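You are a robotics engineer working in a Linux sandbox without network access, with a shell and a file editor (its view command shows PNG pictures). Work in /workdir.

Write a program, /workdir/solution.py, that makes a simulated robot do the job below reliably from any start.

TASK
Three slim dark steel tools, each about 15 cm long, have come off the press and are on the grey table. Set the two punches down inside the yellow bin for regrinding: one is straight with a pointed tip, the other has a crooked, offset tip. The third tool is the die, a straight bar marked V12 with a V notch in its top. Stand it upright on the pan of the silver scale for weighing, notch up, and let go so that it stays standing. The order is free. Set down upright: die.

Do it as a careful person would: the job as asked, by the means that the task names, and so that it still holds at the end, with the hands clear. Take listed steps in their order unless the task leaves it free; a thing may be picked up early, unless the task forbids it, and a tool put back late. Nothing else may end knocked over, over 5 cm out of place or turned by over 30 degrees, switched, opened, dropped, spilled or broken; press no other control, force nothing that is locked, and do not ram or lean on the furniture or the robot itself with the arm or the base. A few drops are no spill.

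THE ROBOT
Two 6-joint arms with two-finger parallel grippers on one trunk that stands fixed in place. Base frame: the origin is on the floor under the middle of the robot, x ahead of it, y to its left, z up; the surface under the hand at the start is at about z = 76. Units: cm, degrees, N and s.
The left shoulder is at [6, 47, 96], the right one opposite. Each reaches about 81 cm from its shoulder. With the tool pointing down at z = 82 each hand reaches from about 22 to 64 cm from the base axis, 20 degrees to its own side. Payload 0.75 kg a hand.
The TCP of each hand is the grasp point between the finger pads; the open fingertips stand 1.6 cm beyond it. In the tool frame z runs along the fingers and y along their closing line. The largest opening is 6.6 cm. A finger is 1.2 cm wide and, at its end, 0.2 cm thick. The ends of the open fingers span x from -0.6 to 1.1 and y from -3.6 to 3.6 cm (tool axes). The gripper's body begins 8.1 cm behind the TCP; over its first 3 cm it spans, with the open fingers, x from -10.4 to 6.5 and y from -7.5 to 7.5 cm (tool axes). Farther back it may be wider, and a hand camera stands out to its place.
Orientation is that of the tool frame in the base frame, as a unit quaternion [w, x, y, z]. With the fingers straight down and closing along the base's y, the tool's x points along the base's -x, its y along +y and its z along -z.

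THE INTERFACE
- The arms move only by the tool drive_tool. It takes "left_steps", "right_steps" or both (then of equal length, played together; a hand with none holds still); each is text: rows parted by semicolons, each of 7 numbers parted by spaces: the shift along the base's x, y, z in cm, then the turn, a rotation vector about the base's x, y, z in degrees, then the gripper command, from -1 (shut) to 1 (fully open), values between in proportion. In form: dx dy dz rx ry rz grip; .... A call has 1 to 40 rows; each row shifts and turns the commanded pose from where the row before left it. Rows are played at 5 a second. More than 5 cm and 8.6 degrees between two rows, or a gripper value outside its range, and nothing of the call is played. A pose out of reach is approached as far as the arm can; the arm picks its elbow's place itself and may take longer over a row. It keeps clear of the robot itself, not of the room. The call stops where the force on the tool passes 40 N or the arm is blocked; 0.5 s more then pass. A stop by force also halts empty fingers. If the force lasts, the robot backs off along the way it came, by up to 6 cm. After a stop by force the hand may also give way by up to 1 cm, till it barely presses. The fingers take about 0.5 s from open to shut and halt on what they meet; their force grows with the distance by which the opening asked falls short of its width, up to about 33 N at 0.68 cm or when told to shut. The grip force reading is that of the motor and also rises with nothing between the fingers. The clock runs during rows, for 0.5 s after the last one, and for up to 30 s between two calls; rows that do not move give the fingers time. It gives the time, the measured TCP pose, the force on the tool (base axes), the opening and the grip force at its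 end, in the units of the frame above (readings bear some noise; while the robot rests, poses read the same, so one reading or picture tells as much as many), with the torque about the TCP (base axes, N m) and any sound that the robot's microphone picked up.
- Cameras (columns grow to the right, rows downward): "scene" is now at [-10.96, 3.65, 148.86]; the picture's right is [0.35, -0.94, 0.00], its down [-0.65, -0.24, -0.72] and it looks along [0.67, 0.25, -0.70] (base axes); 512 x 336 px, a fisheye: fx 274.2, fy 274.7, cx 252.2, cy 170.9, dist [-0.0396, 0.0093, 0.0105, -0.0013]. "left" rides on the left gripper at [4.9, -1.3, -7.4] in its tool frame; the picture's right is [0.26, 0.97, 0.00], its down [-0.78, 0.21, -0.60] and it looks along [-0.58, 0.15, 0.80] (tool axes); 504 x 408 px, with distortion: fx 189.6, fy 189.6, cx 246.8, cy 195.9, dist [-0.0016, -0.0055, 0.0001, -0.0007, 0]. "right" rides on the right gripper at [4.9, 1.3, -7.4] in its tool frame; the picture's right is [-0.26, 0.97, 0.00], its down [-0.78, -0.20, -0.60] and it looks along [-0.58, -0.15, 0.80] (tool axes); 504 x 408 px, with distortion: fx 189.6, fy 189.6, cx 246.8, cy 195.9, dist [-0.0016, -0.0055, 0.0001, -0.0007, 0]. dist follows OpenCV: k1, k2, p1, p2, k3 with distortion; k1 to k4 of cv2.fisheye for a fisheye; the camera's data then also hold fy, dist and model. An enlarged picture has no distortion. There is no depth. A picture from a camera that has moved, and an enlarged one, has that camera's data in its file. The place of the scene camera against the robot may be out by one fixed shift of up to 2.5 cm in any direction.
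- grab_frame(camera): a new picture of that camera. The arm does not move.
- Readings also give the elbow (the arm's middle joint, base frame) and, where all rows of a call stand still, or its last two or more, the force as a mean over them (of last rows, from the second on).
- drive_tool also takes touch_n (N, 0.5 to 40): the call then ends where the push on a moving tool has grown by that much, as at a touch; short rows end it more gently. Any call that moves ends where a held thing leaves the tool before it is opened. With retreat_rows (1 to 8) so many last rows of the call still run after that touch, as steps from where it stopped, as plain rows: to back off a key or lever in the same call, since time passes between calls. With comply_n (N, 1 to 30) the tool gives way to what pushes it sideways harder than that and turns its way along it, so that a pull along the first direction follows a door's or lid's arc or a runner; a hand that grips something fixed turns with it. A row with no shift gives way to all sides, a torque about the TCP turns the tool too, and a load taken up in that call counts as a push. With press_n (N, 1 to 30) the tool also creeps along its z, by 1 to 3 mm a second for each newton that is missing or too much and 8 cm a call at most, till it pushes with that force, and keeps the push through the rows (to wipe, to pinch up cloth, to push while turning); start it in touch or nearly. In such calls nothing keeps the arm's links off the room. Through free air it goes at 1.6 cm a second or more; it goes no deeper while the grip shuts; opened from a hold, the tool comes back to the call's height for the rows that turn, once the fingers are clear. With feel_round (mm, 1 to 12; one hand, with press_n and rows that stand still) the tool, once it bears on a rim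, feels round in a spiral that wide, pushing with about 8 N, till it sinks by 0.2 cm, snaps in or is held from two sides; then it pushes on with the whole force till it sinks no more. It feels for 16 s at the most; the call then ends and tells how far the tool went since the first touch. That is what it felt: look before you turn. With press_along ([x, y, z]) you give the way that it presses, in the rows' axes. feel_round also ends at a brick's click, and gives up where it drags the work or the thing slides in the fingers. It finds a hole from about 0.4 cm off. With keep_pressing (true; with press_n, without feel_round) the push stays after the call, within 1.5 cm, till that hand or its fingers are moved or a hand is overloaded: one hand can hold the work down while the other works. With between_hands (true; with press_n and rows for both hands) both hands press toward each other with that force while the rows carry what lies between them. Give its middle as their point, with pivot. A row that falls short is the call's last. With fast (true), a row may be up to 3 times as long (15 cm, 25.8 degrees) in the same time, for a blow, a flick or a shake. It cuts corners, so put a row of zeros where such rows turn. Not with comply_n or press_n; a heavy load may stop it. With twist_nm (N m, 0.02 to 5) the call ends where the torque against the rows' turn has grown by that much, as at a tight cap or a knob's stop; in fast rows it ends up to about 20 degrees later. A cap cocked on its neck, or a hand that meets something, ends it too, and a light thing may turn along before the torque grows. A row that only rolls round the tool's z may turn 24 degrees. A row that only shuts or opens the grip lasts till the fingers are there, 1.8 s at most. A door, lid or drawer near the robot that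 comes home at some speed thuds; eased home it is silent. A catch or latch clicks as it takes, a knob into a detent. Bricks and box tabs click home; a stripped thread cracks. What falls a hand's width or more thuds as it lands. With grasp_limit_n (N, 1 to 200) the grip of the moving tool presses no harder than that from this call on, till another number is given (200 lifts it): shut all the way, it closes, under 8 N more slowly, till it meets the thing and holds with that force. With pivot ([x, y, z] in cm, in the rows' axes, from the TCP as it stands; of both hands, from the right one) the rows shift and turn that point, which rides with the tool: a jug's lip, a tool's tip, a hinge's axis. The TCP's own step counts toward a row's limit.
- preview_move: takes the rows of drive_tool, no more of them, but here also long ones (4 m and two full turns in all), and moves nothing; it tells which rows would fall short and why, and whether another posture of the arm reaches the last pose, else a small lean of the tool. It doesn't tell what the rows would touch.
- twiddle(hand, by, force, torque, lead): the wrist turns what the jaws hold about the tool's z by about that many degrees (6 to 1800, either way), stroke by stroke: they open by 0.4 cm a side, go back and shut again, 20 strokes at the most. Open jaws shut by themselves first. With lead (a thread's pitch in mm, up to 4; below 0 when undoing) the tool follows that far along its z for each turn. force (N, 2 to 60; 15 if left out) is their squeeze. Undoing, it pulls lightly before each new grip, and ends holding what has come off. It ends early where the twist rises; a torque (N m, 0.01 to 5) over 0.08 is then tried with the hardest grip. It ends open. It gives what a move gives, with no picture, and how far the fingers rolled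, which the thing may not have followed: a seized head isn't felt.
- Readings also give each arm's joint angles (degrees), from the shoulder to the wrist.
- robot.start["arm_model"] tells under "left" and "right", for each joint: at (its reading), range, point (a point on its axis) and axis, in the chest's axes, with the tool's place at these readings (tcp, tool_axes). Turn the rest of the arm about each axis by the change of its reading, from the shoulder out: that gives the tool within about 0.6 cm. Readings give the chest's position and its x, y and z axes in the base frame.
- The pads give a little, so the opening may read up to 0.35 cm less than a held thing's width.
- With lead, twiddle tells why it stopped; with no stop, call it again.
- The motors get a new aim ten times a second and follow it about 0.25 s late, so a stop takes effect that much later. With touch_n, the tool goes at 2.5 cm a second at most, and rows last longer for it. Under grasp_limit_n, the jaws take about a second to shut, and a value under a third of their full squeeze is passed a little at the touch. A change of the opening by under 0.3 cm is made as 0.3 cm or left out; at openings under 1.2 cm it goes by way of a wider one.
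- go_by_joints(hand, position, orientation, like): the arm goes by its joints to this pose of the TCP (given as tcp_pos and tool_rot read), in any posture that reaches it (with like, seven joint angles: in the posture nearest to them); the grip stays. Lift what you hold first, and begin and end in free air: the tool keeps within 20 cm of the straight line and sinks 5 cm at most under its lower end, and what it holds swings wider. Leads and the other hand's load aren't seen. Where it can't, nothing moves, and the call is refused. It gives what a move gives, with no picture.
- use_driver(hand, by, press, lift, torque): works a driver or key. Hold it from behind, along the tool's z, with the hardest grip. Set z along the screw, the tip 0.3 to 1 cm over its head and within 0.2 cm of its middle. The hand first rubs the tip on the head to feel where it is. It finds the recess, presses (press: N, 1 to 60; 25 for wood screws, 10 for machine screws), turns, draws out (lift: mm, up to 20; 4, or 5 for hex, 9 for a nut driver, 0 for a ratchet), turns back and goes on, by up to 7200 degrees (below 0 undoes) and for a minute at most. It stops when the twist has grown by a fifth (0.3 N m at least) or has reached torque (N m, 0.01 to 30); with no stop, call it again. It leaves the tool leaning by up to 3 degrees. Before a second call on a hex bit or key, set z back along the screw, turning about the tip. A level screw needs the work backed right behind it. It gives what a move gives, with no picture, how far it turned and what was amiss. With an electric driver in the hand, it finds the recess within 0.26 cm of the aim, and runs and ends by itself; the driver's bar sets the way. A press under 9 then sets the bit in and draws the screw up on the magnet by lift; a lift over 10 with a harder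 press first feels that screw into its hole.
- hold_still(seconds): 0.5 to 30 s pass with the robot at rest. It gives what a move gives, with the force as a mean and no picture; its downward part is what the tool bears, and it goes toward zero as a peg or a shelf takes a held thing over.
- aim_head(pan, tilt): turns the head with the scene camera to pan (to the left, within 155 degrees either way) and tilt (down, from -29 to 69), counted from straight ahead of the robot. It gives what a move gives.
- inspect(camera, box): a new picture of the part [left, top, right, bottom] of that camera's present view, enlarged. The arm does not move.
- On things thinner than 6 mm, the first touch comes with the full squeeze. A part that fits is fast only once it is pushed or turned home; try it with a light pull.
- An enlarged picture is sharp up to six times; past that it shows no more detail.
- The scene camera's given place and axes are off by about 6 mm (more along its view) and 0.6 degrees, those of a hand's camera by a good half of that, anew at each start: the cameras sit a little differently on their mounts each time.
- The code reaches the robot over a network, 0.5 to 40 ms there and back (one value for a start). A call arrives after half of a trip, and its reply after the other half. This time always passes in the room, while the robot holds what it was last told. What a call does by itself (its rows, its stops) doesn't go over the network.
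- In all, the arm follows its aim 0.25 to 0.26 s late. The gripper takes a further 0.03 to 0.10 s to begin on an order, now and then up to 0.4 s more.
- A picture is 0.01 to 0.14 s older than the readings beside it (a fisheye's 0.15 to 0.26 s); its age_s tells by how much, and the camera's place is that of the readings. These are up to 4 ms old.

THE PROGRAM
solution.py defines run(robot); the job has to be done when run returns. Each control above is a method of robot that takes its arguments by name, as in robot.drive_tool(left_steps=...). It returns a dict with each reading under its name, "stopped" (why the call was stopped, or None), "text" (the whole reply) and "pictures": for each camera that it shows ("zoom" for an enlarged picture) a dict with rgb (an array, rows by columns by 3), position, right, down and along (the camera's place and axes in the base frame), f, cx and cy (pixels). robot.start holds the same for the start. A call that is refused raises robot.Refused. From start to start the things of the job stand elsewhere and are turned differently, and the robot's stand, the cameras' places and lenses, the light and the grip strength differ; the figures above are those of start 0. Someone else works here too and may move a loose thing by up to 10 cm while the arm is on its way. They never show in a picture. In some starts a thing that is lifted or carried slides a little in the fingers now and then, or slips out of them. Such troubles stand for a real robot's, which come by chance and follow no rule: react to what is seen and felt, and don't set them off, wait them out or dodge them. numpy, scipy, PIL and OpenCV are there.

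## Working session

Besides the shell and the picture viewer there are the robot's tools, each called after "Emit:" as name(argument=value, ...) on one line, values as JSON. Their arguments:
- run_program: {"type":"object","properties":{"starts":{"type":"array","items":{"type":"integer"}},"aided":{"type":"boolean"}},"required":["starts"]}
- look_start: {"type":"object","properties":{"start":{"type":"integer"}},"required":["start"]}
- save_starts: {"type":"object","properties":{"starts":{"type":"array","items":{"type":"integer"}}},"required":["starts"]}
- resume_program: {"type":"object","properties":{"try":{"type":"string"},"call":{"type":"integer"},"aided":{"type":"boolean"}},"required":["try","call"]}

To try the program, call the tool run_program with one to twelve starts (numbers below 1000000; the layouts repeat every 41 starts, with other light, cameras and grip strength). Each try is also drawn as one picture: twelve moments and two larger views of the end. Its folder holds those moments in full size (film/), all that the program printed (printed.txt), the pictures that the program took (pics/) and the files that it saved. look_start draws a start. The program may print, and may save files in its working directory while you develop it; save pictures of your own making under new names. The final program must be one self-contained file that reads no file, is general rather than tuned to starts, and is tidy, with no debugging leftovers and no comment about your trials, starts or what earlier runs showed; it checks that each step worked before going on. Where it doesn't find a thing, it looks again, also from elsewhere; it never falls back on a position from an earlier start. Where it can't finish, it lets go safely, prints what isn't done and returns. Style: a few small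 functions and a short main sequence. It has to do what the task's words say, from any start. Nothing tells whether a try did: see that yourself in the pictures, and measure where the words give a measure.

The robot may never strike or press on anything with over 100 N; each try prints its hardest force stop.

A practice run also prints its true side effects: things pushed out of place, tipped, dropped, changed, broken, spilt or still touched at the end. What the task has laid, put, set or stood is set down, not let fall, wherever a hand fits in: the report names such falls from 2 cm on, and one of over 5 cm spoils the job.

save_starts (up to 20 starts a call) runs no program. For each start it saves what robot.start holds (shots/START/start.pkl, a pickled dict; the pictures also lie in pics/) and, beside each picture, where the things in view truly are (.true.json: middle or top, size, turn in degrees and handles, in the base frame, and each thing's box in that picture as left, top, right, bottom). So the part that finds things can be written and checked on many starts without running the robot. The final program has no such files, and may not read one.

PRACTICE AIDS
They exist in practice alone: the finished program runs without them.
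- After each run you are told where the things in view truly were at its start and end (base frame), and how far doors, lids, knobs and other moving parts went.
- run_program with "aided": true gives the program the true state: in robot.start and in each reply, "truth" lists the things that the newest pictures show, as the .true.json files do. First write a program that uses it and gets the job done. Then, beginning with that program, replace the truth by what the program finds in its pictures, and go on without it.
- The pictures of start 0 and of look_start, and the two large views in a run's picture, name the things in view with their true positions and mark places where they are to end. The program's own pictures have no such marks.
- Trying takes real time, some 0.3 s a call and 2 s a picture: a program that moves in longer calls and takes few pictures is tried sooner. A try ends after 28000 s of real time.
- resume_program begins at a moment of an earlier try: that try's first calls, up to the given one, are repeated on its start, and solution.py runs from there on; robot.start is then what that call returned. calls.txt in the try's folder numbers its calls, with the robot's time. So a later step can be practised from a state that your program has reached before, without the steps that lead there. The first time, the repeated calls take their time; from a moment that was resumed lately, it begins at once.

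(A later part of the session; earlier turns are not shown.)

View /workdir/v/a.png

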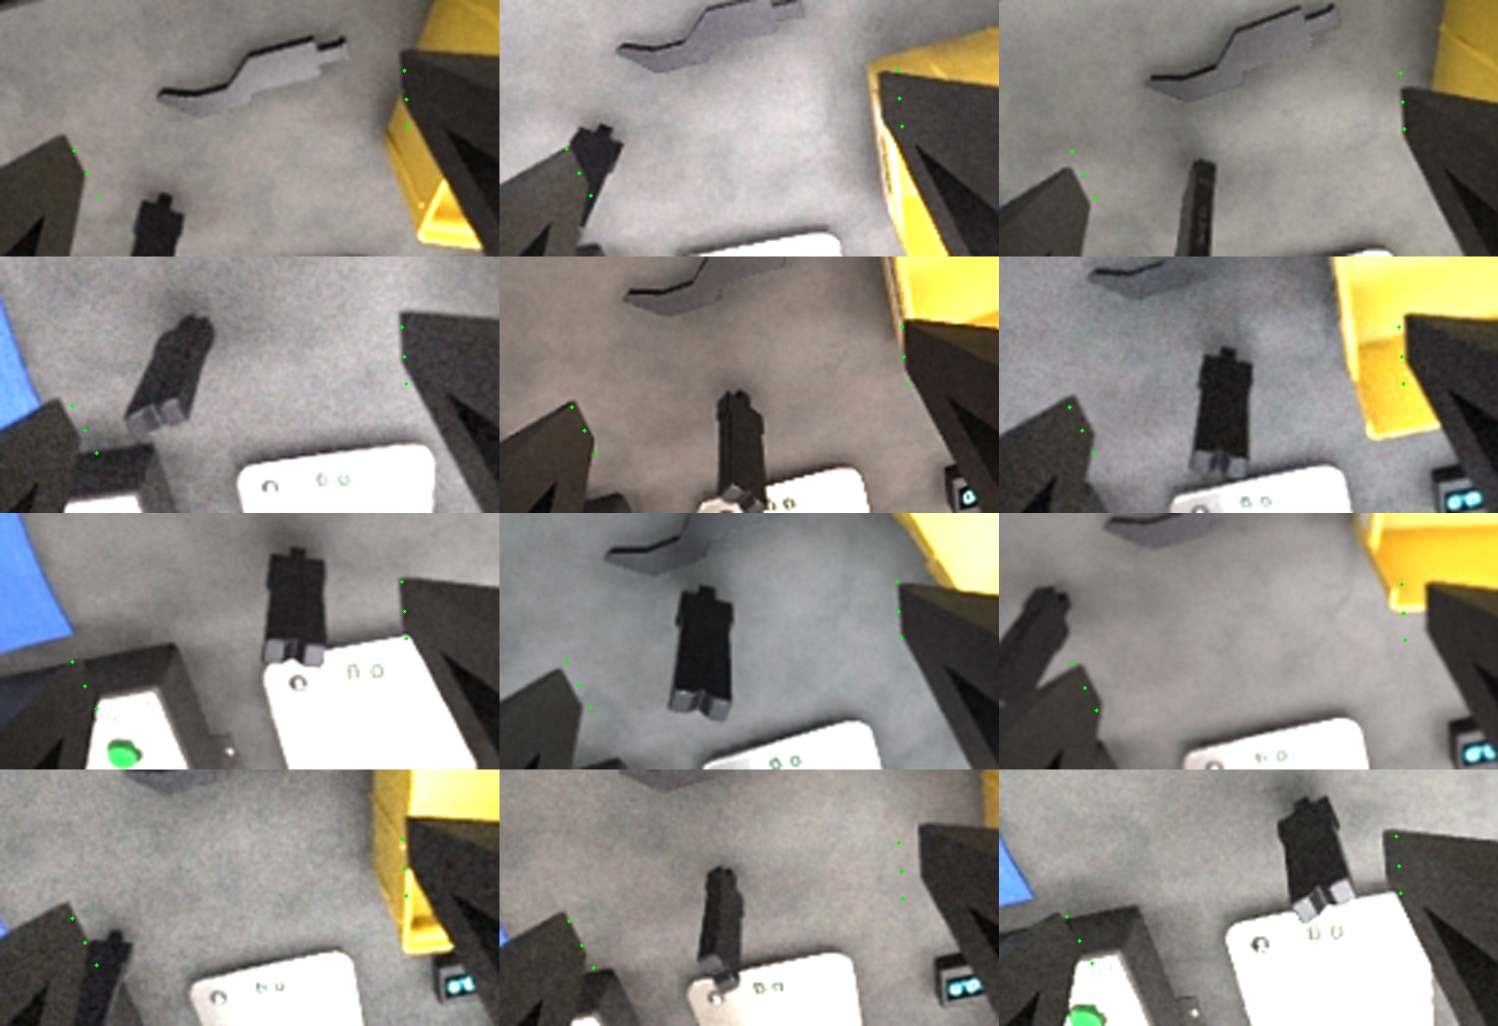

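```bash
cd /workdir && ls && cat src/p1_geometry.py src/p2_shapes.py
```

```text
dev.py
devwrap.py
e1.py
e2.py
exp_common.py
lib0.py
mk.sh
mont.py
ortho.py
pics
runs
shots
solution.py
src
start0
t1.py
t2.py
t3.py
t4.py
t5.py
t_overlay.py
tab.py
v
import cv2
import numpy as np
from scipy.spatial.transform import Rotation

TABLE = 76.0
UP = np.array([0.0, 0.0, 1.0])


# ---------------------------------------------------------------- poses (4 x 4 matrices, cm and degrees)

def pose(at=(0, 0, 0), turn=(0, 0, 0)):
    """The pose at a place, turned by a rotation vector or a rotation matrix."""
    out = np.eye(4)
    turn = np.asarray(turn, float)
    out[:3, :3] = turn if turn.ndim == 2 else Rotation.from_rotvec(turn, degrees=True).as_matrix()
    out[:3, 3] = at
    return out


def apply(frame, points):
    return np.asarray(points) @ frame[:3, :3].T + frame[:3, 3]


def inverse(frame):
    return np.linalg.inv(frame)


def step_between(start, end):
    """Shift and rotation vector, in base axes, that take one pose to the other."""
    turn = Rotation.from_matrix(end[:3, :3] @ start[:3, :3].T).as_rotvec(degrees=True)
    return np.r_[end[:3, 3] - start[:3, 3], turn]


def stepped(frame, step):
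    step = np.r_[step, np.zeros(6 - len(step))]
    return pose(frame[:3, 3] + step[:3], pose(turn=step[3:])[:3, :3] @ frame[:3, :3])


def norm(vector):
    return np.linalg.norm(vector, axis=-1)


def unit(vector):
    return vector / np.maximum(norm(vector), 1e-9)[..., None]


# ---------------------------------------------------------------- shapes

class Shape:
    """Flat faces with points along their edges. `look` is 'dark', 'bright' or 'yellow' against the table."""

    def __init__(self, faces, look, spacing):
        self.faces = [np.array(face, float) for face in faces]
        self.look = look
        self.normals = np.array([unit(np.cross(f, np.roll(f, -1, 0)).sum(0)) for f in self.faces])
        self.middles = np.array([face.mean(0) for face in self.faces])
        self.corners = np.vstack(self.faces)
        edges = {tuple(sorted((tuple(a), tuple(b)))) for f in self.faces for a, b in zip(f, np.roll(f, -1, 0))}
        points, tangents = [], []
        for a, b in np.array(sorted(edges)):
            count = round(norm(b - a) / spacing)
            points += [a + (b - a) * (i + 0.5) / count for i in range(count)]
            tangents += [unit(b - a)] * count
        self.points, self.tangents = np.array(points), np.array(tangents)


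def prism(outline, low, high):
    """The faces of a counter-clockwise outline drawn out along z; the two caps come last."""
    sides = [[(*a, low), (*b, low), (*b, high), (*a, high)] for a, b in zip(outline, outline[1:] + outline[:1])]
    return sides + [[(*p, low) for p in outline[::-1]], [(*p, high) for p in outline]]


def mirrored(half):
    return [(x, -y) for x, y in half] + [(x, y) for x, y in half[::-1] if y]


def rounded_rectangle(length, width, radius):
    return [(np.sign(np.cos(mid)) * (length / 2 - radius) + radius * np.cos(mid + arc),
             np.sign(np.sin(mid)) * (width / 2 - radius) + radius * np.sin(mid + arc))
            for mid in np.radians([45, 135, 225, 315]) for arc in np.radians([-45, -15, 15, 45])]


def bin_faces():
    """A stacking bin with its low front at +x; each wall is seen from both sides."""
    x, y, cut = BIN_LENGTH / 2, BIN_WIDTH / 2, 0.35
    rim = [(x, y - 1.2), (x, y - cut), (x - cut, y), (cut - x, y), (-x, y - cut)]
    rim += [(a, -b) for a, b in rim[::-1]]
    foot = [(a - 0.2 * np.sign(a), b - 0.2 * np.sign(b), 0) for a, b in rim]
    faces = [[foot[i], foot[i + 1], (*rim[i + 1], BIN_HEIGHT), (*rim[i], BIN_HEIGHT)] for i in range(len(rim) - 1)]
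    faces += [[foot[-1], foot[0], (*rim[0], BIN_FRONT), (*rim[-1], BIN_FRONT)], foot[::-1]]
    return faces + [face[::-1] for face in faces]


BIN_LENGTH, BIN_WIDTH, BIN_HEIGHT, BIN_FRONT = 23.5, 15.0, 12.5, 6.5
HALF_THICK, PAN_HEIGHT = 0.75, 1.8
# The tools' x runs from the tang to the tip or the notch, their z through the thickness.
STRAIGHT = Shape(prism(mirrored([(-7.8, 1), (-6.85, 1), (-6.85, .5), (-5, .5), (-5, 1.4), (-2.4, 1.4), (-2.05, 1.1),
                                 (5.4, 1.1), (7.8, 0)]), -HALF_THICK, HALF_THICK), 'dark', 0.5)
OFFSET = Shape(prism([(-7.5, -1.2), (-7.1, -1.2), (-7.1, -1), (-5.25, -1), (-5.25, -1.9), (-.25, -1.9), (1.95, .1),
                      (4.55, .1), (7, -.85), (7.5, -.55), (4.75, 1.9), (.55, 1.9), (0, .9), (-5.25, .9), (-5.25, 0),
                      (-7.1, 0), (-7.1, .2), (-7.5, .2)], -HALF_THICK, HALF_THICK), 'dark', 0.5)
DIE = Shape(prism(mirrored([(-7.5, .65), (-5.5, .65), (-5.5, 2), (-2.5, 2), (-1.5, 1.7), (7.5, 1.7), (7.5, .6),
                            (6.9, 0)]), -HALF_THICK, HALF_THICK), 'dark', 0.5)
SCALE = Shape(prism(rounded_rectangle(22, 17, 2.0), PAN_HEIGHT - 0.5, PAN_HEIGHT), 'bright', 0.7)
BIN = Shape(bin_faces(), 'yellow', 1.0)
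```

```bash
cd /workdir && cat src/p3_vision.py && cat dev.py devwrap.py mk.sh exp_common.py mont.py tab.py
```

```text
# ---------------------------------------------------------------- fitting shapes to pictures

FREE, FIXED = 1e3, 1e-3
RESTING = (FREE, FREE, FIXED, FIXED, FIXED, FREE)
HIDDEN = 9


class Body:
    """A pose that a fit may move away from where it is expected, within `doubt` (cm and degrees, base axes)."""

    def __init__(self, expected, doubt, shape=None, guess=None):
        self.expected, self.doubt, self.shape = expected, np.array(doubt, float), shape
        self.pose = expected if guess is None else guess


class View:
    """An enlarged picture, taken by a camera that rides on the body `carrier`."""

    def __init__(self, picture, carrier, carrier_as_read):
        self.f, self.centre = picture['f'], np.array([picture['cx'], picture['cy']])
        self.carrier, self.mount = carrier, inverse(carrier_as_read) @ camera_pose(picture)
        self.rgb = picture['rgb'].astype(np.float32)
        self.hidden = np.zeros(self.rgb.shape[:2], np.uint8)
        self.slopes = {}

    @property
    def camera(self):
        return self.carrier.pose @ self.mount

    def pixels(self, points):
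        local = apply(inverse(self.camera), points)
        return local[..., :2] / np.maximum(local[..., 2:], 0.5) * self.f + self.centre

    def paint(self, canvas, points, value):
        corners = np.clip(self.pixels(points), -2e4, 2e4)
        cv2.fillPoly(canvas, [np.int32(corners * 16)], value, shift=4)

    def slope(self, look, blur):
        """The gradient of the picture as that look shows in it, in contrast per blur length."""
        if (look, blur) not in self.slopes:
            red, green, blue = np.moveaxis(self.rgb, -1, 0)
            if look == 'yellow':
                image = np.clip(np.log((np.minimum(red, green * 1.2) + 12) / (blue + 12)), 0.15, 0.75)
            else:
                image = np.log((red + green + blue) / 3 + 15)
            image = cv2.GaussianBlur(image, (0, 0), blur)
            self.slopes[look, blur] = np.dstack(np.gradient(image)[::-1]) * np.float32(2.5 * blur)
        return self.slopes[look, blur]


def camera_pose(picture):
    axes = np.transpose([picture['right'], picture['down'], picture['along']])
    return pose(picture['position'], Rotation.from_matrix(axes).as_matrix())


def sample(image, pixels, outside=0, mode=cv2.INTER_LINEAR):
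    return cv2.remap(image, np.float32(pixels), None, mode, borderValue=outside)


def visible_edges(view, shape, frame):
    """Edge points that the view shows: places, picture normals toward the brighter side, and if that side is known."""
    eye = apply(inverse(frame), view.camera[:3, 3])
    facing = np.flatnonzero(((eye - shape.middles) * shape.normals).sum(1) > 0)
    tones = np.zeros(view.hidden.shape, np.int16)
    for i in sorted(facing, key=lambda i: (len(shape.faces[i]) > 4, -norm(eye - shape.middles[i]))):
        shiny = frame[2, :3] @ shape.normals[i] > 0.6
        view.paint(tones, apply(frame, shape.faces[i]), 2 if shape.look != 'dark' else 1 if shiny else -2)
    tones[view.hidden > 0] = HIDDEN
    points = apply(frame, shape.points)
    pixels = view.pixels(points)
    along = unit(view.pixels(points + 0.05 * shape.tangents @ frame[:3, :3].T) - pixels)
    normals = along[:, ::-1] * (1, -1)
    sides = pixels[:, None] + normals[:, None] * [[1.5], [-1.5]]
    ahead, behind = sample(tones, sides, HIDDEN, cv2.INTER_NEAREST).T
    seen = (ahead != behind) & (ahead != HIDDEN) & (behind != HIDDEN) & (apply(inverse(view.camera), points)[:, 2] > 2)
    return points[seen], (normals * np.sign(ahead - behind)[:, None])[seen], (abs(ahead - behind) > 1)[seen]


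def edge_offsets(view, body, reach):
    """For each visible edge point, how many pixels away the picture has that edge, and how clearly."""
    points, normals, signed = visible_edges(view, body.shape, body.pose)
    if not len(points):
        return points, normals, np.zeros(0), np.zeros(0)
    span = np.linspace(-1, 1, 21)
    probes = view.pixels(points)[:, None] + normals[:, None] * (span * reach)[:, None]
    blur = 1.2 if reach < 8 else 2.0
    contrast = (sample(view.slope(body.shape.look, blur), probes) * normals[:, None]).sum(-1)
    contrast = np.where(signed[:, None], np.maximum(contrast, 0), abs(contrast))
    contrast[sample(view.hidden, probes, 1, cv2.INTER_NEAREST) > 0] = 0
    best = np.clip(np.argmax(np.sqrt(contrast) * (1 - 0.5 * span ** 2), 1), 1, len(span) - 2)
    rows = np.arange(len(best))
    before, peak, after = (contrast[rows, best + i] for i in (-1, 0, 1))
    between = np.clip((after - before) / np.maximum(2 * (2 * peak - before - after), 1e-6), -1, 1)
    return points, normals, (span[best] + 0.1 * between) * reach, peak ** 2 / (peak ** 2 + 0.08 ** 2)


def fit(sights, reach=16.0):
    """Moves things and cameras till the edges of each (view, thing) pair lie on those in the picture."""
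    bodies = list(dict.fromkeys(body for view, thing in sights for body in (view.carrier, thing)))
    inverse_doubt = 1 / np.concatenate([body.doubt for body in bodies])
    for reach in np.r_[np.geomspace(reach, 3, 9), 3, 3]:
        normal = np.diag(inverse_doubt ** 2)
        wish = np.concatenate([step_between(body.pose, body.expected) for body in bodies]) * inverse_doubt ** 2
        for view, thing in sights:
            points, normals, offsets, clarity = edge_offsets(view, thing, reach)
            local = apply(inverse(view.camera), points)
            pull = np.c_[normals, -(normals * local[:, :2]).sum(1) / local[:, 2]] * view.f / local[:, 2:]
            pull = pull @ view.camera[:3, :3].T
            rows = np.zeros((len(points), len(wish)))
            for body, sign in ((thing, 1), (view.carrier, -1)):
                first = 6 * bodies.index(body)
                rows[:, first:first + 6] = sign * np.c_[pull, np.radians(np.cross(points - body.pose[:3, 3], pull))]
            weights = clarity / (1 + (offsets / (0.3 * reach)) ** 2) / (0.5 * reach) ** 2
            normal += rows.T @ (rows * weights[:, None])
            wish += rows.T @ (weights * offsets)
        damping = np.tile([1, 1, 1, 0.05, 0.05, 0.05], len(bodies)) * 0.3
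        for body, step in zip(bodies, np.linalg.solve(normal + np.diag(damping), wish).reshape(-1, 6)):
            body.pose = stepped(body.pose, step)
    for body, variance in zip(bodies, np.diag(np.linalg.inv(normal)).reshape(-1, 6)):
        body.spread = np.sqrt(variance)


def match(view, thing):
    """The share of the thing's visible edges that the picture confirms, and how many points that share is of."""
    points, _, offsets, clarity = edge_offsets(view, thing, 4.0)
    slack = 1 + 0.06 * view.f / norm(points - view.camera[:3, 3])
    return (clarity / (1 + (offsets / slack) ** 4)).sum() / max(len(points), 1), len(points)


def search(view, shape, starts, half, cell, count=3):
    """Slides each start pose over the table by up to `half`; gives the poses whose edges the picture shows best."""
    axis = np.arange(-half, half + cell / 2, cell)
    shifts = np.stack(np.broadcast_arrays(axis[:, None], axis[None], 0), -1).reshape(-1, 3)
    to_camera = inverse(view.camera)
    local_shifts = np.float32(shifts @ to_camera[:3, :3].T)
    blur = round(max(1.2, 0.4 * cell * view.f / norm(starts[0][:3, 3] - view.camera[:3, 3])), 1)
    slope = view.slope(shape.look, blur) * (view.hidden == 0)[..., None]
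    slope = slope / (norm(slope)[..., None] + np.float32(0.1))
    scores = np.zeros((len(starts), len(shifts)))
    for score, start in zip(scores, starts):
        points, normals, signed = visible_edges(view, shape, start)
        if len(points) > 15:
            keep = slice(None, None, 1 + len(points) // 80)
            local = np.float32(apply(to_camera, points[keep]))[:, None] + local_shifts
            pixels = local[..., :2] / np.maximum(local[..., 2:], 0.5) * view.f + np.float32(view.centre)
            agreement = np.einsum('psk,pk->ps', sample(slope, pixels), np.float32(normals[keep]))
            score[:] = np.where(signed[keep, None], agreement, abs(agreement)).mean(0)
    found = []
    for _ in range(count):
        start, shift = np.unravel_index(scores.argmax(), scores.shape)
        found.append(stepped(starts[start], shifts[shift]))
        alike = [norm(step_between(other, starts[start])[3:]) < 25 for other in starts]
        scores[np.ix_(alike, norm(shifts - shifts[shift]) < 2.5)] = -1
    return found
import glob,pickle,json,time
for _f in sorted(glob.glob('/workdir/src/p*.py')): exec(compile(open(_f).read(),_f,'exec'))
from mont import mont
np.set_printoptions(precision=2,suppress=True,linewidth=170)
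def load(run): return pickle.load(open(glob.glob(f'/workdir/runs/{run}*/log.pkl')[0],'rb'))
def read_pose(o,h):
    q=o[h+'_tool_rot']; return pose(o[h+'_tcp_pos'],Rotation.from_quat([*q[1:],q[0]]).as_matrix())
def undist(p):
    if p.get('dist') is None: return p
    K=np.array([[p['f'],0,p['cx']],[0,p['fy'],p['cy']],[0,0,1]])
    return dict(p,rgb=cv2.undistort(p['rgb'],K,np.array(p['dist'],float)))
def show(view,things,gain=1.6,s=1):
    im=np.clip(view.rgb[...,::-1]*gain,0,255).astype(np.uint8); im[view.hidden>0,2]=90
    im=cv2.resize(im,None,fx=s,fy=s,interpolation=cv2.INTER_CUBIC)
    for t in things:
        P,N,off,cl=edge_offsets(view,t,4.)
        for q,o,c in zip((view.pixels(P)+.5)*s-.5,off,cl):
            cv2.circle(im,tuple(np.int32(q*16)),14,(0,255,0) if c>.4 and abs(o)<1.5 else (0,0,255),-1,cv2.LINE_AA,4)
    return im
def true_pose(t):
    n=t['name']; c=t.get('centre')
    if n=='straight punch': return STRAIGHT,pose([*c[:2],76.75],[0,0,90])
    if n=='offset punch': return OFFSET,pose([*c[:2],76.75],[0,0,-90])
    if n=='bending die': return DIE,pose(c,[0,0,t['yaw']])@pose(turn=[0,-90,0])
    if n=='parts bin': return BIN,pose([*c[:2],76],[0,0,t['yaw']-90])
    if n=='parts scale pan': return SCALE,pose([t['top'][0]-1.8,t['top'][1],76])


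import pickle as _pickle
class _Log:
    def __init__(s,robot): s._r=robot; s._L=[('start',{},robot.start)]; s.start=robot.start; s.Refused=robot.Refused
    def __getattr__(s,name):
        f=getattr(s._r,name)
        def call(**k):
            o=f(**k); s._L.append((name,k,o)); return o
        return call
_run=run
def run(robot):
    L=_Log(robot)
    np.set_printoptions(precision=2,suppress=True,linewidth=170)
    try: _run(L)
    finally: _pickle.dump(L._L,open('log.pkl','wb'))
#!/bin/bash
# mk.sh exp.py : experiment on top of src p1..p3 ; mk.sh dev : whole program with logging ; mk.sh final
cd /workdir
case $1 in
 final) cat src/p*.py > solution.py;;
 dev) cat src/p*.py devwrap.py > solution.py;;
 *) cat src/p[123]*.py exp_common.py $1 devwrap.py > solution.py;;
esac
python3 -c "import ast;ast.parse(open('solution.py').read())"

def read_pose(o,h):
    q=o[h+'_tool_rot']; return pose(o[h+'_tcp_pos'],Rotation.from_quat([*q[1:],q[0]]).as_matrix())
DOWN=pose(turn=[0,180,0])
def tool(at,az,tilt=0): return pose(at,[0,0,az])@pose(turn=[0,-tilt,0])@DOWN
class X:
    def __init__(s,robot): s.r=robot; s.o=robot.start; s.cmd={h:read_pose(s.o,h) for h in('left','right')}; s.g={'left':1,'right':1}
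    def read(s,h): return read_pose(s.o,h)
    def to(s,h,T,g=None,speed=3,still=0,say=True,**k):
        if g is not None: s.g[h]=g
        d=step_between(s.cmd[h],T); n=int(max(1,np.ceil(norm(d[:3])/speed),np.ceil(norm(d[3:])/min(8,speed*3))))
        rows=[[*d/n,s.g[h]]]*n+[[0]*6+[s.g[h]]]*still
        s.o=s.r.drive_tool(**{h+'_steps':';'.join(' '.join('%.4f'%v for v in r) for r in rows)},**k); s.cmd[h]=T
        if say: print(h[0],'cmd',T[:3,3],'lag',step_between(T,s.read(h)),np.array(s.o[h+'_joint angles'])[[0,1,3,4,5,6]],s.o[h+'_ft_force'],s.o[h+'_grip_width'],s.o[h+'_grip_force'],s.o['stopped'] or '')
    def by(s,h,d,**k): s.to(h,stepped(s.cmd[h],d),**k)
    def settle(s,h,T,n=3):
        for _ in range(n): s.by(h,step_between(s.read(h),T)*.8,speed=1)
    def hand(s,h,box=[0,0,504,408]): return s.r.inspect(camera=h,box=box)
    def truth(s,name):
        o=s.r.grab_frame(camera='scene'); t=[t for t in o['truth'] if t['name']==name]; print('   TRUTH',[(a['centre'],a['yaw'],a['tilt'],a['foot_top_z']) for a in t])
import cv2,numpy as np,sys
def mont(ims,cols,name,scale=1):
    h=max(i.shape[0] for i in ims); w=max(i.shape[1] for i in ims)
    rows=(len(ims)+cols-1)//cols
    M=np.zeros((rows*h,cols*w,3),np.uint8)
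    for k,i in enumerate(ims):
        if i.ndim==2: i=cv2.cvtColor(i,cv2.COLOR_GRAY2BGR)
        M[k//cols*h:k//cols*h+i.shape[0],k%cols*w:k%cols*w+i.shape[1]]=i
    if scale!=1: M=cv2.resize(M,None,fx=scale,fy=scale,interpolation=cv2.INTER_CUBIC if scale>1 else cv2.INTER_AREA)
    cv2.imwrite(name,M)
import json,pickle,sys,glob
def truth(s):
    T={}
    for c in ('scene','left','right'):
        for t in json.load(open(f'shots/{s}/pics/000_{c}.true.json'))['things']:
            T.setdefault(t['name'],dict(t,vis=''))
            if 'box' in t: T[t['name']]['vis']+=c[0]
    return T
if __name__=='__main__':
  for s in range(40):
    T=truth(s); d=pickle.load(open(f'shots/{s}/start.pkl','rb'))
    o=f'{s:2d} '
    for n in ('straight punch','offset punch','bending die','parts bin'):
        t=T.get(n)
        if t: o+=f"| {n[:3]} {t['centre'][0]:5.1f} {t['centre'][1]:5.1f} {t['centre'][2]:4.1f} y{t['yaw']:5.0f} t{t['tilt']:3d} {t['vis']:3s}"
        else: o+='| '+n+' none'
    t=T.get('parts scale pan'); o+=f"| {t['top']} {t['yaw']}" if t else ''
    o+=f" {d['head pan, tilt'] if 'head pan, tilt' in d else d['text'].split('tilt:')[1]}"
    print(o)
  print()
  for s in range(40):
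    T=truth(s)
    print(s,[ (n[:9],t.get('size')) for n,t in T.items()],T['parts bin']['foot_top_z'])
```

```bash
cd /workdir && python3 tab.py | head -41; cat e1.py e2.py; cat t4.py; ls runs runs/*
```

```text
 0 | str  41.0  31.0 76.7 y  -90 t 90 slr| off  36.5 -14.0 76.7 y -171 t 90 slr| ben  46.1 -24.6 83.5 y  140 t  0 slr| par  37.7   6.4 82.2 y -114 t  0 slr| [69.8, -15.0, 77.8] -90.0 [20.5, 44.2]
 1 | str  36.0  31.0 76.7 y  -90 t 90 slr| off  31.5 -14.0 76.7 y -171 t 90 slr| ben  37.8 -25.3 83.5 y  141 t  0 slr| par  43.4   9.7 82.2 y    2 t  0 slr| [64.8, -15.0, 77.8] -90.0 [-17.5, 54.2]
 2 | str  36.0  31.0 76.7 y  -90 t 90 slr| off  31.5 -14.0 76.7 y -171 t 90 slr| ben  39.7 -20.4 83.5 y -133 t  0 slr| par  32.6   8.6 82.2 y -106 t  0 slr| [64.8, -15.0, 77.8] -90.0 [16.7, 47.6]
 3 | str  36.0  31.0 76.7 y  -90 t 90 sl | off  31.5 -14.0 76.7 y -171 t 90 slr| ben  39.3 -24.3 83.5 y   11 t  0 slr| par  35.3   8.6 82.2 y  -96 t  0 slr| [64.8, -15.0, 77.8] -90.0 [-1.0, 40.1]
 4 | str  36.0  31.0 76.7 y  -90 t 90 slr| off  31.5 -14.0 76.7 y -171 t 90 slr| ben  42.7 -15.5 83.5 y  123 t  0 slr| par  34.2   9.9 82.2 y    3 t  0 slr| [64.8, -15.0, 77.8] -90.0 [27.6, 68.8]
 5 | str  36.0  31.0 76.7 y  -90 t 90 slr| off  31.5 -14.0 76.7 y -171 t 90 slr| ben  40.0 -13.6 83.5 y  -28 t  0 slr| par  35.1   7.2 82.2 y   -2 t  0 slr| [64.8, -15.0, 77.8] -90.0 [26.4, 59.7]
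 6 | str  36.0  26.0 76.7 y  -90 t 90 sl | off  31.5 -19.0 76.7 y -171 t 90 slr| ben  44.4 -23.7 83.5 y  -20 t  0 slr| par  33.7   1.3 82.2 y  104 t  0 slr| [64.8, -20.0, 77.8] -90.0 [16.4, 49.7]
 7 | str  36.0  31.0 76.7 y  -90 t 90 slr| off  31.5 -14.0 76.7 y -171 t 90 slr| ben  36.6 -15.9 83.5 y  143 t  0 slr| par  35.5   6.9 82.2 y  111 t  0 slr| [64.8, -15.0, 77.8] -90.0 [14.5, 43.2]
 8 | str  36.0  36.0 76.7 y  -90 t 90 slr| off  31.5  -9.0 76.7 y -171 t 90 slr| ben  35.5 -22.5 83.5 y -100 t  0 slr| par  32.3  13.2 82.2 y  -13 t  0 slr| [64.8, -10.0, 77.8] -90.0 [-5.5, 68.4]
 9 | str  36.0  31.0 76.7 y  -90 t 90 slr| off  31.5 -14.0 76.7 y -171 t 90 slr| ben  45.6 -28.6 83.5 y  -21 t  0 slr| par  34.8   5.2 82.2 y  -96 t  0 slr| [64.8, -15.0, 77.8] -90.0 [23.1, 66.1]
10 | str  36.0  31.0 76.7 y  -90 t 90 slr| off  31.5 -14.0 76.7 y -171 t 90 slr| ben  42.3 -16.0 83.5 y  105 t  0 slr| par  34.5  13.1 82.2 y  -88 t  0 slr| [64.8, -15.0, 77.8] -90.0 [15.7, 44.9]
11 | str  36.0  26.0 76.7 y  -90 t 90 sl | off  31.5 -19.0 76.7 y -171 t 90 slr| ben  44.3 -20.0 83.5 y -164 t  0 slr| par  36.0   5.9 82.2 y  101 t  0 slr| [64.8, -20.0, 77.8] -90.0 [3.4, 40.2]
12 | str  36.0  36.0 76.7 y  -90 t 90 slr| off  31.5  -9.0 76.7 y -171 t 90 slr| ben  37.9  -6.0 83.5 y -140 t  0 slr| par  38.4  13.5 82.2 y -104 t  0 slr| [64.8, -10.0, 77.8] -90.0 [2.6, 33.4]
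13 | str  36.0  31.0 76.7 y  -90 t 90 slr| off  31.5 -14.0 76.7 y -171 t 90 slr| ben  46.1 -19.7 83.5 y    0 t  0 slr| par  41.8   7.8 82.2 y   -8 t  0 slr| [64.8, -15.0, 77.8] -90.0 [28.3, 58.7]
14 | str  36.0  36.0 76.7 y  -90 t 90 slr| off  31.5  -9.0 76.7 y -171 t 90 slr| ben  46.9 -12.5 83.5 y  -61 t  0 slr| par  35.1  12.4 82.2 y   70 t  0 slr| [64.8, -10.0, 77.8] -90.0 [-16.0, 65.0]
15 | str  36.0  36.0 76.7 y  -90 t 90 slr| off  31.5  -9.0 76.7 y -171 t 90 slr| ben  46.5 -17.8 83.5 y  161 t  0 slr| par  39.9  12.8 82.2 y  -97 t  0 slr| [64.8, -10.0, 77.8] -90.0 [1.0, 32.4]
16 | str  36.0  26.0 76.7 y  -90 t 90 sl | off  31.5 -19.0 76.7 y -171 t 90 slr| ben  39.7 -32.9 83.5 y -116 t  0 slr| par  29.5   2.5 82.2 y    5 t  0 slr| [64.8, -20.0, 77.8] -90.0 [17.0, 42.6]
17 | str  41.0  31.0 76.7 y  -90 t 90 slr| off  36.5 -14.0 76.7 y -171 t 90 slr| ben  48.7 -15.4 83.5 y   16 t  0 slr| par  46.6   8.3 82.2 y   95 t  0 slr| [69.8, -15.0, 77.8] -90.0 [27.5, 50.2]
18 | str  36.0  36.0 76.7 y  -90 t 90 slr| off  31.5  -9.0 76.7 y -171 t 90 slr| ben  37.1  -6.2 83.5 y  -89 t  0 slr| par  35.9  12.3 82.2 y  174 t  0 slr| [64.8, -10.0, 77.8] -90.0 [0.7, 60.7]
19 | str  36.0  31.0 76.7 y  -90 t 90 slr| off  31.5 -14.0 76.7 y -171 t 90 slr| ben  42.3 -10.0 83.5 y   33 t  0 sr | par  30.9   3.0 82.2 y  -93 t  0 slr| [64.8, -15.0, 77.8] -90.0 [8.9, 67.0]
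20 | str  36.0  31.0 76.7 y  -90 t 90 slr| off  31.5 -14.0 76.7 y -171 t 90 slr| ben  47.0 -23.5 83.5 y  143 t  0 sr | par  32.5   6.0 82.2 y   83 t  0 slr| [64.8, -15.0, 77.8] -90.0 [20.0, 49.8]
21 | str  41.0  31.0 76.7 y  -90 t 90 slr| off  36.5 -14.0 76.7 y -171 t 90 slr| ben  48.8 -21.2 83.5 y  -90 t  0 sr | par  40.1   7.2 82.2 y  174 t  0 slr| [69.8, -15.0, 77.8] -90.0 [24.7, 67.7]
22 | str  36.0  36.0 76.7 y  -90 t 90 slr| off  31.5  -9.0 76.7 y -171 t 90 slr| ben  29.6 -21.7 83.5 y  146 t  0 slr| par  31.4   9.3 82.2 y   81 t  0 slr| [64.8, -10.0, 77.8] -90.0 [-0.3, 35.7]
23 | str  36.0  31.0 76.7 y  -90 t 90 sl | off  31.5 -14.0 76.7 y -171 t 90 slr| ben  39.2 -18.9 83.5 y    3 t  0 slr| par  38.4   8.8 82.2 y    4 t  0 slr| [64.8, -15.0, 77.8] -90.0 [-16.5, 60.5]
24 | str  36.0  31.0 76.7 y  -90 t 90 slr| off  31.5 -14.0 76.7 y -171 t 90 slr| ben  28.2 -28.6 83.5 y   79 t  0 slr| par  38.0   4.7 82.2 y  -79 t  0 slr| [64.8, -15.0, 77.8] -90.0 [11.3, 41.1]
25 | str  36.0  36.0 76.7 y  -90 t 90 slr| off  31.5  -9.0 76.7 y -171 t 90 slr| ben  42.6 -14.3 83.5 y -175 t  0 slr| par  38.3  13.4 82.2 y   90 t  0 slr| [64.8, -10.0, 77.8] -90.0 [4.3, 30.5]
26 | str  36.0  36.0 76.7 y  -90 t 90 slr| off  31.5  -9.0 76.7 y -171 t 90 slr| ben  44.8  -7.7 83.5 y   60 t  0 slr| par  31.4  12.5 82.2 y    4 t  0 slr| [64.8, -10.0, 77.8] -90.0 [1.2, 68.8]
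27 | str  36.0  26.0 76.7 y  -90 t 90 slr| off  31.5 -19.0 76.7 y -171 t 90 slr| ben  44.9 -25.0 83.5 y  106 t  0 slr| par  35.4   4.8 82.2 y   86 t  0 slr| [64.8, -20.0, 77.8] -90.0 [9.9, 68.8]
28 | str  36.0  31.0 76.7 y  -90 t 90 slr| off  31.5 -14.0 76.7 y -171 t 90 slr| ben  25.9 -26.0 83.5 y -149 t  0 slr| par  36.3   5.7 82.2 y   85 t  0 slr| [64.8, -15.0, 77.8] -90.0 [-5.9, 41.8]
29 | str  36.0  31.0 76.7 y  -90 t 90 sl | off  31.5 -14.0 76.7 y -171 t 90 slr| ben  45.0 -11.8 83.5 y  168 t  0 sr | par  35.5   8.4 82.2 y   66 t  0 slr| [64.8, -15.0, 77.8] -90.0 [-17.8, 68.6]
30 | str  36.0  36.0 76.7 y  -90 t 90 sl | off  31.5  -9.0 76.7 y -171 t 90 slr| ben  37.8 -14.4 83.5 y  -14 t  0 slr| par  31.8  17.1 82.2 y  100 t  0 slr| [64.8, -10.0, 77.8] -90.0 [37.0, 68.8]
31 | str  36.0  31.0 76.7 y  -90 t 90 sl | off  31.5 -14.0 76.7 y -171 t 90 slr| ben  44.8 -28.3 83.5 y  -30 t  0 slr| par  33.1  14.3 82.2 y  -90 t  0 slr| [64.8, -15.0, 77.8] -90.0 [17.3, 51.6]
32 | str  36.0  36.0 76.7 y  -90 t 90 sl | off  31.5  -9.0 76.7 y -171 t 90 slr| ben  36.4 -21.7 83.5 y -106 t  0 slr| par  39.8  10.2 82.2 y   79 t  0 slr| [64.8, -10.0, 77.8] -90.0 [25.2, 68.8]
33 | str  36.0  36.0 76.7 y  -90 t 90 slr| off  31.5  -9.0 76.7 y -171 t 90 slr| ben  44.1 -20.4 83.5 y   65 t  0 slr| par  32.1  14.7 82.2 y  179 t  0 slr| [64.8, -10.0, 77.8] -90.0 [21.1, 33.5]
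34 | str  36.0  31.0 76.7 y  -90 t 90 slr| off  31.5 -14.0 76.7 y -171 t 90 slr| ben  46.3 -13.3 83.5 y -144 t  0 sr | par  40.0  11.1 82.2 y   74 t  0 slr| [64.8, -15.0, 77.8] -90.0 [29.2, 68.8]
35 | str  36.0  31.0 76.7 y  -90 t 90 slr| off  31.5 -14.0 76.7 y -171 t 90 slr| ben  25.7 -21.5 83.5 y -124 t  0 slr| par  36.4   6.8 82.2 y  107 t  0 slr| [64.8, -15.0, 77.8] -90.0 [19.0, 68.8]
36 | str  41.0  31.0 76.7 y  -90 t 90 sl | off  36.5 -14.0 76.7 y -171 t 90 slr| ben  39.8 -28.2 83.5 y  -91 t  0 slr| par  37.8  13.9 82.2 y  -91 t  0 slr| [69.8, -15.0, 77.8] -90.0 [-13.3, 66.8]
37 | str  36.0  31.0 76.7 y  -90 t 90 slr| off  31.5 -14.0 76.7 y -171 t 90 slr| ben  39.0 -11.4 83.5 y  146 t  0 slr| par  38.5   9.4 82.2 y   58 t  0 slr| [64.8, -15.0, 77.8] -90.0 [2.0, 46.1]
38 | str  36.0  31.0 76.7 y  -90 t 90 slr| off  31.5 -14.0 76.7 y -171 t 90 slr| ben  38.1 -21.8 83.5 y   62 t  0 slr| par  32.5  11.0 82.2 y -107 t  0 slr| [64.8, -15.0, 77.8] -90.0 [-14.9, 46.2]
39 | str  36.0  26.0 76.7 y  -90 t 90 slr| off  31.5 -19.0 76.7 y -171 t 90 slr| ben  41.5 -14.2 83.5 y    6 t  0 slr| par  38.2   3.2 82.2 y  127 t  0 slr| [64.8, -20.0, 77.8] -90.0 [-5.0, 31.6]

def run(robot):
    x=X(robot); h='right'
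    robot.aim_head(pan=-5,tilt=42)
    x.to('left',tool([30,40,110],0))
    x.to(h,tool([40,-35,105],0))
    az=50; die=np.array([46.1,-24.6,88.5])
    G=tool(die,az,35)
    x.to(h,G@pose([0,0,-10])); x.hand(h)
    x.to(h,G@pose([0,0,-4])); x.settle(h,G@pose([0,0,-4])); x.hand(h)
    x.by(h,step_between(x.read(h),G),speed=1); x.settle(h,G,2); x.hand(h)
    x.to(h,x.cmd[h],g=-1,still=3); x.hand(h); x.truth('bending die')
    x.by(h,[0,0,8],speed=1); x.hand(h); x.truth('bending die')
    P=tool([67,-16,94],27,35)
    x.to(h,P,speed=1.5); x.hand(h); x.truth('bending die')
    print('zero'); x.by(h,[0,0,0]); x.by(h,[0,0,0],still=5)
    print('z')
    for d in [.3]*6+[-.3]*10: x.by(h,[0,0,d])
    print('pitch')
    ax=x.cmd[h][:3,1]
    for d in [1]*4+[-1]*8+[1]*4: x.by(h,[0,0,0,*ax*d])
    print('roll')
    ax=np.cross(ax,UP)
    for d in [1]*4+[-1]*8+[1]*4: x.by(h,[0,0,0,*ax*d])
    x.hand(h); x.truth('bending die')
    for i in range(9):
        x.by(h,[0,0,-.5]); x.hand(h); x.truth('bending die')
    print(x.o['text'])
    x.to(h,x.cmd[h],g=0,still=3); x.hand(h); x.truth('bending die')
    x.to(h,x.cmd[h],g=1,still=3); x.hand(h); x.truth('bending die')
    x.to(h,x.cmd[h]@pose([0,0,-10])); x.hand(h); x.truth('bending die')
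def run(robot):
    x=X(robot)
    robot.aim_head(pan=5,tilt=48)
    x.to('right',tool([30,-30,108],30))
    for h,name,G,B in (('left','straight punch',tool([36,35.2,77.85],-90),tool([32.2,7.6,81.3],-6)),('right','offset punch',tool([32.9,-17.6,77.85],90),tool([31.8,3,81.3],-6))):
        x.to(h,stepped(G,[0,0,25])); x.to(h,stepped(G,[0,0,4])); x.settle(h,stepped(G,[0,0,3]),2); x.hand(h)
        x.by(h,step_between(x.read(h),G),speed=1); x.settle(h,G,1); x.hand(h)
        x.to(h,x.cmd[h],g=-1,still=3); x.hand(h); x.truth(name)
        x.by(h,[0,0,3],speed=.5); x.truth(name)
        x.by(h,[0,0,17],speed=1.5); x.hand(h); x.truth(name)
        robot.hold_still(seconds=10); x.truth(name)
        x.to(h,stepped(B,[0,0,19]),speed=1.5); x.settle(h,stepped(B,[0,0,16]),2); x.hand(h); x.truth(name)
        x.by(h,step_between(x.read(h),stepped(B,[0,0,2])),speed=1); x.hand(h); x.truth(name)
        x.by(h,step_between(x.read(h),B),speed=.5); x.hand(h); x.truth(name)
        x.to(h,x.cmd[h],g=0.2,still=3); x.hand(h); x.truth(name); print(x.o['text'][-200:])
        x.by(h,[0,0,20]); x.to(h,tool([30,40 if h=='left' else -40,108],0),g=1)
from dev import *
import itertools
def box(x,y,z): return np.array(list(itertools.product(x,y,z)),float)
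def parts(w,side):
    f=np.array([(x,y,z) for x,ys,z in FING for y in ys])
    return [box((-2.6,2.6),(-7.5,7.5),(-10.6,-8.1)), box((-1.8,1.8),(-2.5,2.5),(-16,-10)),
            box((3.9,6.3),(side*.1,side*2.5),(-9,-6.5)), box((-10.4,-5.5),(-2.3,2.3),(-14,-9.3))]+[(f+[0,w/2,0])*[1,s,1] for s in(1,-1)]
FING=[(-.6,(0,.3),1.6),(1.1,(0,.3),1.6),(2.9,(0,2.2),-3.2),(2.9,(0,2.2),-4.5),(-2.3,(0,2.4),-5),(2.2,(0,3),-8.1),(-2.3,(0,3),-8.1)]
L=load('004'); last=L[0][2]; ims=[]
def dr(v,T,w,gain,s):
    im=np.clip(v.rgb[...,::-1]*gain,0,255).astype(np.uint8); im=cv2.resize(im,None,fx=s,fy=s,interpolation=cv2.INTER_CUBIC)
    for p in parts(w,1)[0 if s>1.2 else 4:]:
        q=np.float32((v.pixels(apply(T,p))+.5)*s-.5); cv2.polylines(im,[np.int32(cv2.convexHull(q))],True,(0,255,0),1,cv2.LINE_AA)
    return im
for n,k,o in L[:10]:
    if 'left_tcp_pos' in o: last=o
    if n=='inspect':
        p=o['pictures']['zoom']; c0=camera_pose(p); v=View(p,Body(stepped(c0,[-2.05,1.34,-0.74,-0.21,0.49,0.46]),[1]*6),c0)
        ims.append(dr(v,stepped(read_pose(last,'right'),[.1,0,.05,.1,.7,-.1]),last['right_grip_width'],3,1.4)[40:560])
ims=ims[:2]
L=load('006'); j=0
for n,k,o in L:
    if 'left_tcp_pos' in o: last=o
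    if n=='inspect':
        if j in(0,4):
            T=read_pose(last,'right'); v=View(o['pictures']['zoom'],Body(T,[1]*6),T); ims.append(dr(v,T,last['right_grip_width'],2.5,1.2))
        j+=1
mont(ims,2,'v/a.png')
runs:
002_start1
004_start0
005_start0
006_start0
007_start9

runs/002_start1:
pics

runs/004_start0:
calls.txt
film
film.png
log.pkl
pics
printed.txt
solution.py

runs/005_start0:
calls.txt
film
film.png
log.pkl
pics
printed.txt
solution.py

runs/006_start0:
calls.txt
film
film.png
log.pkl
pics
printed.txt
solution.py

runs/007_start9:
calls.txt
film
film.png
log.pkl
pics
printed.txt
solution.pyTraceback (most recent call last):
  File "/workdir/tab.py", line 23, in <module>
    print(s,[ (n[:9],t.get('size')) for n,t in T.items()],T['parts bin']['foot_top_z'])
    ~~~~~^^^^^^^^^^^^^^^^^^^^^^^^^^^^^^^^^^^^^^^^^^^^^^^^^^^^^^^^^^^^^^^^^^^^^^^^^^^^^^
BrokenPipeError: [Errno 32] Broken pipe
```

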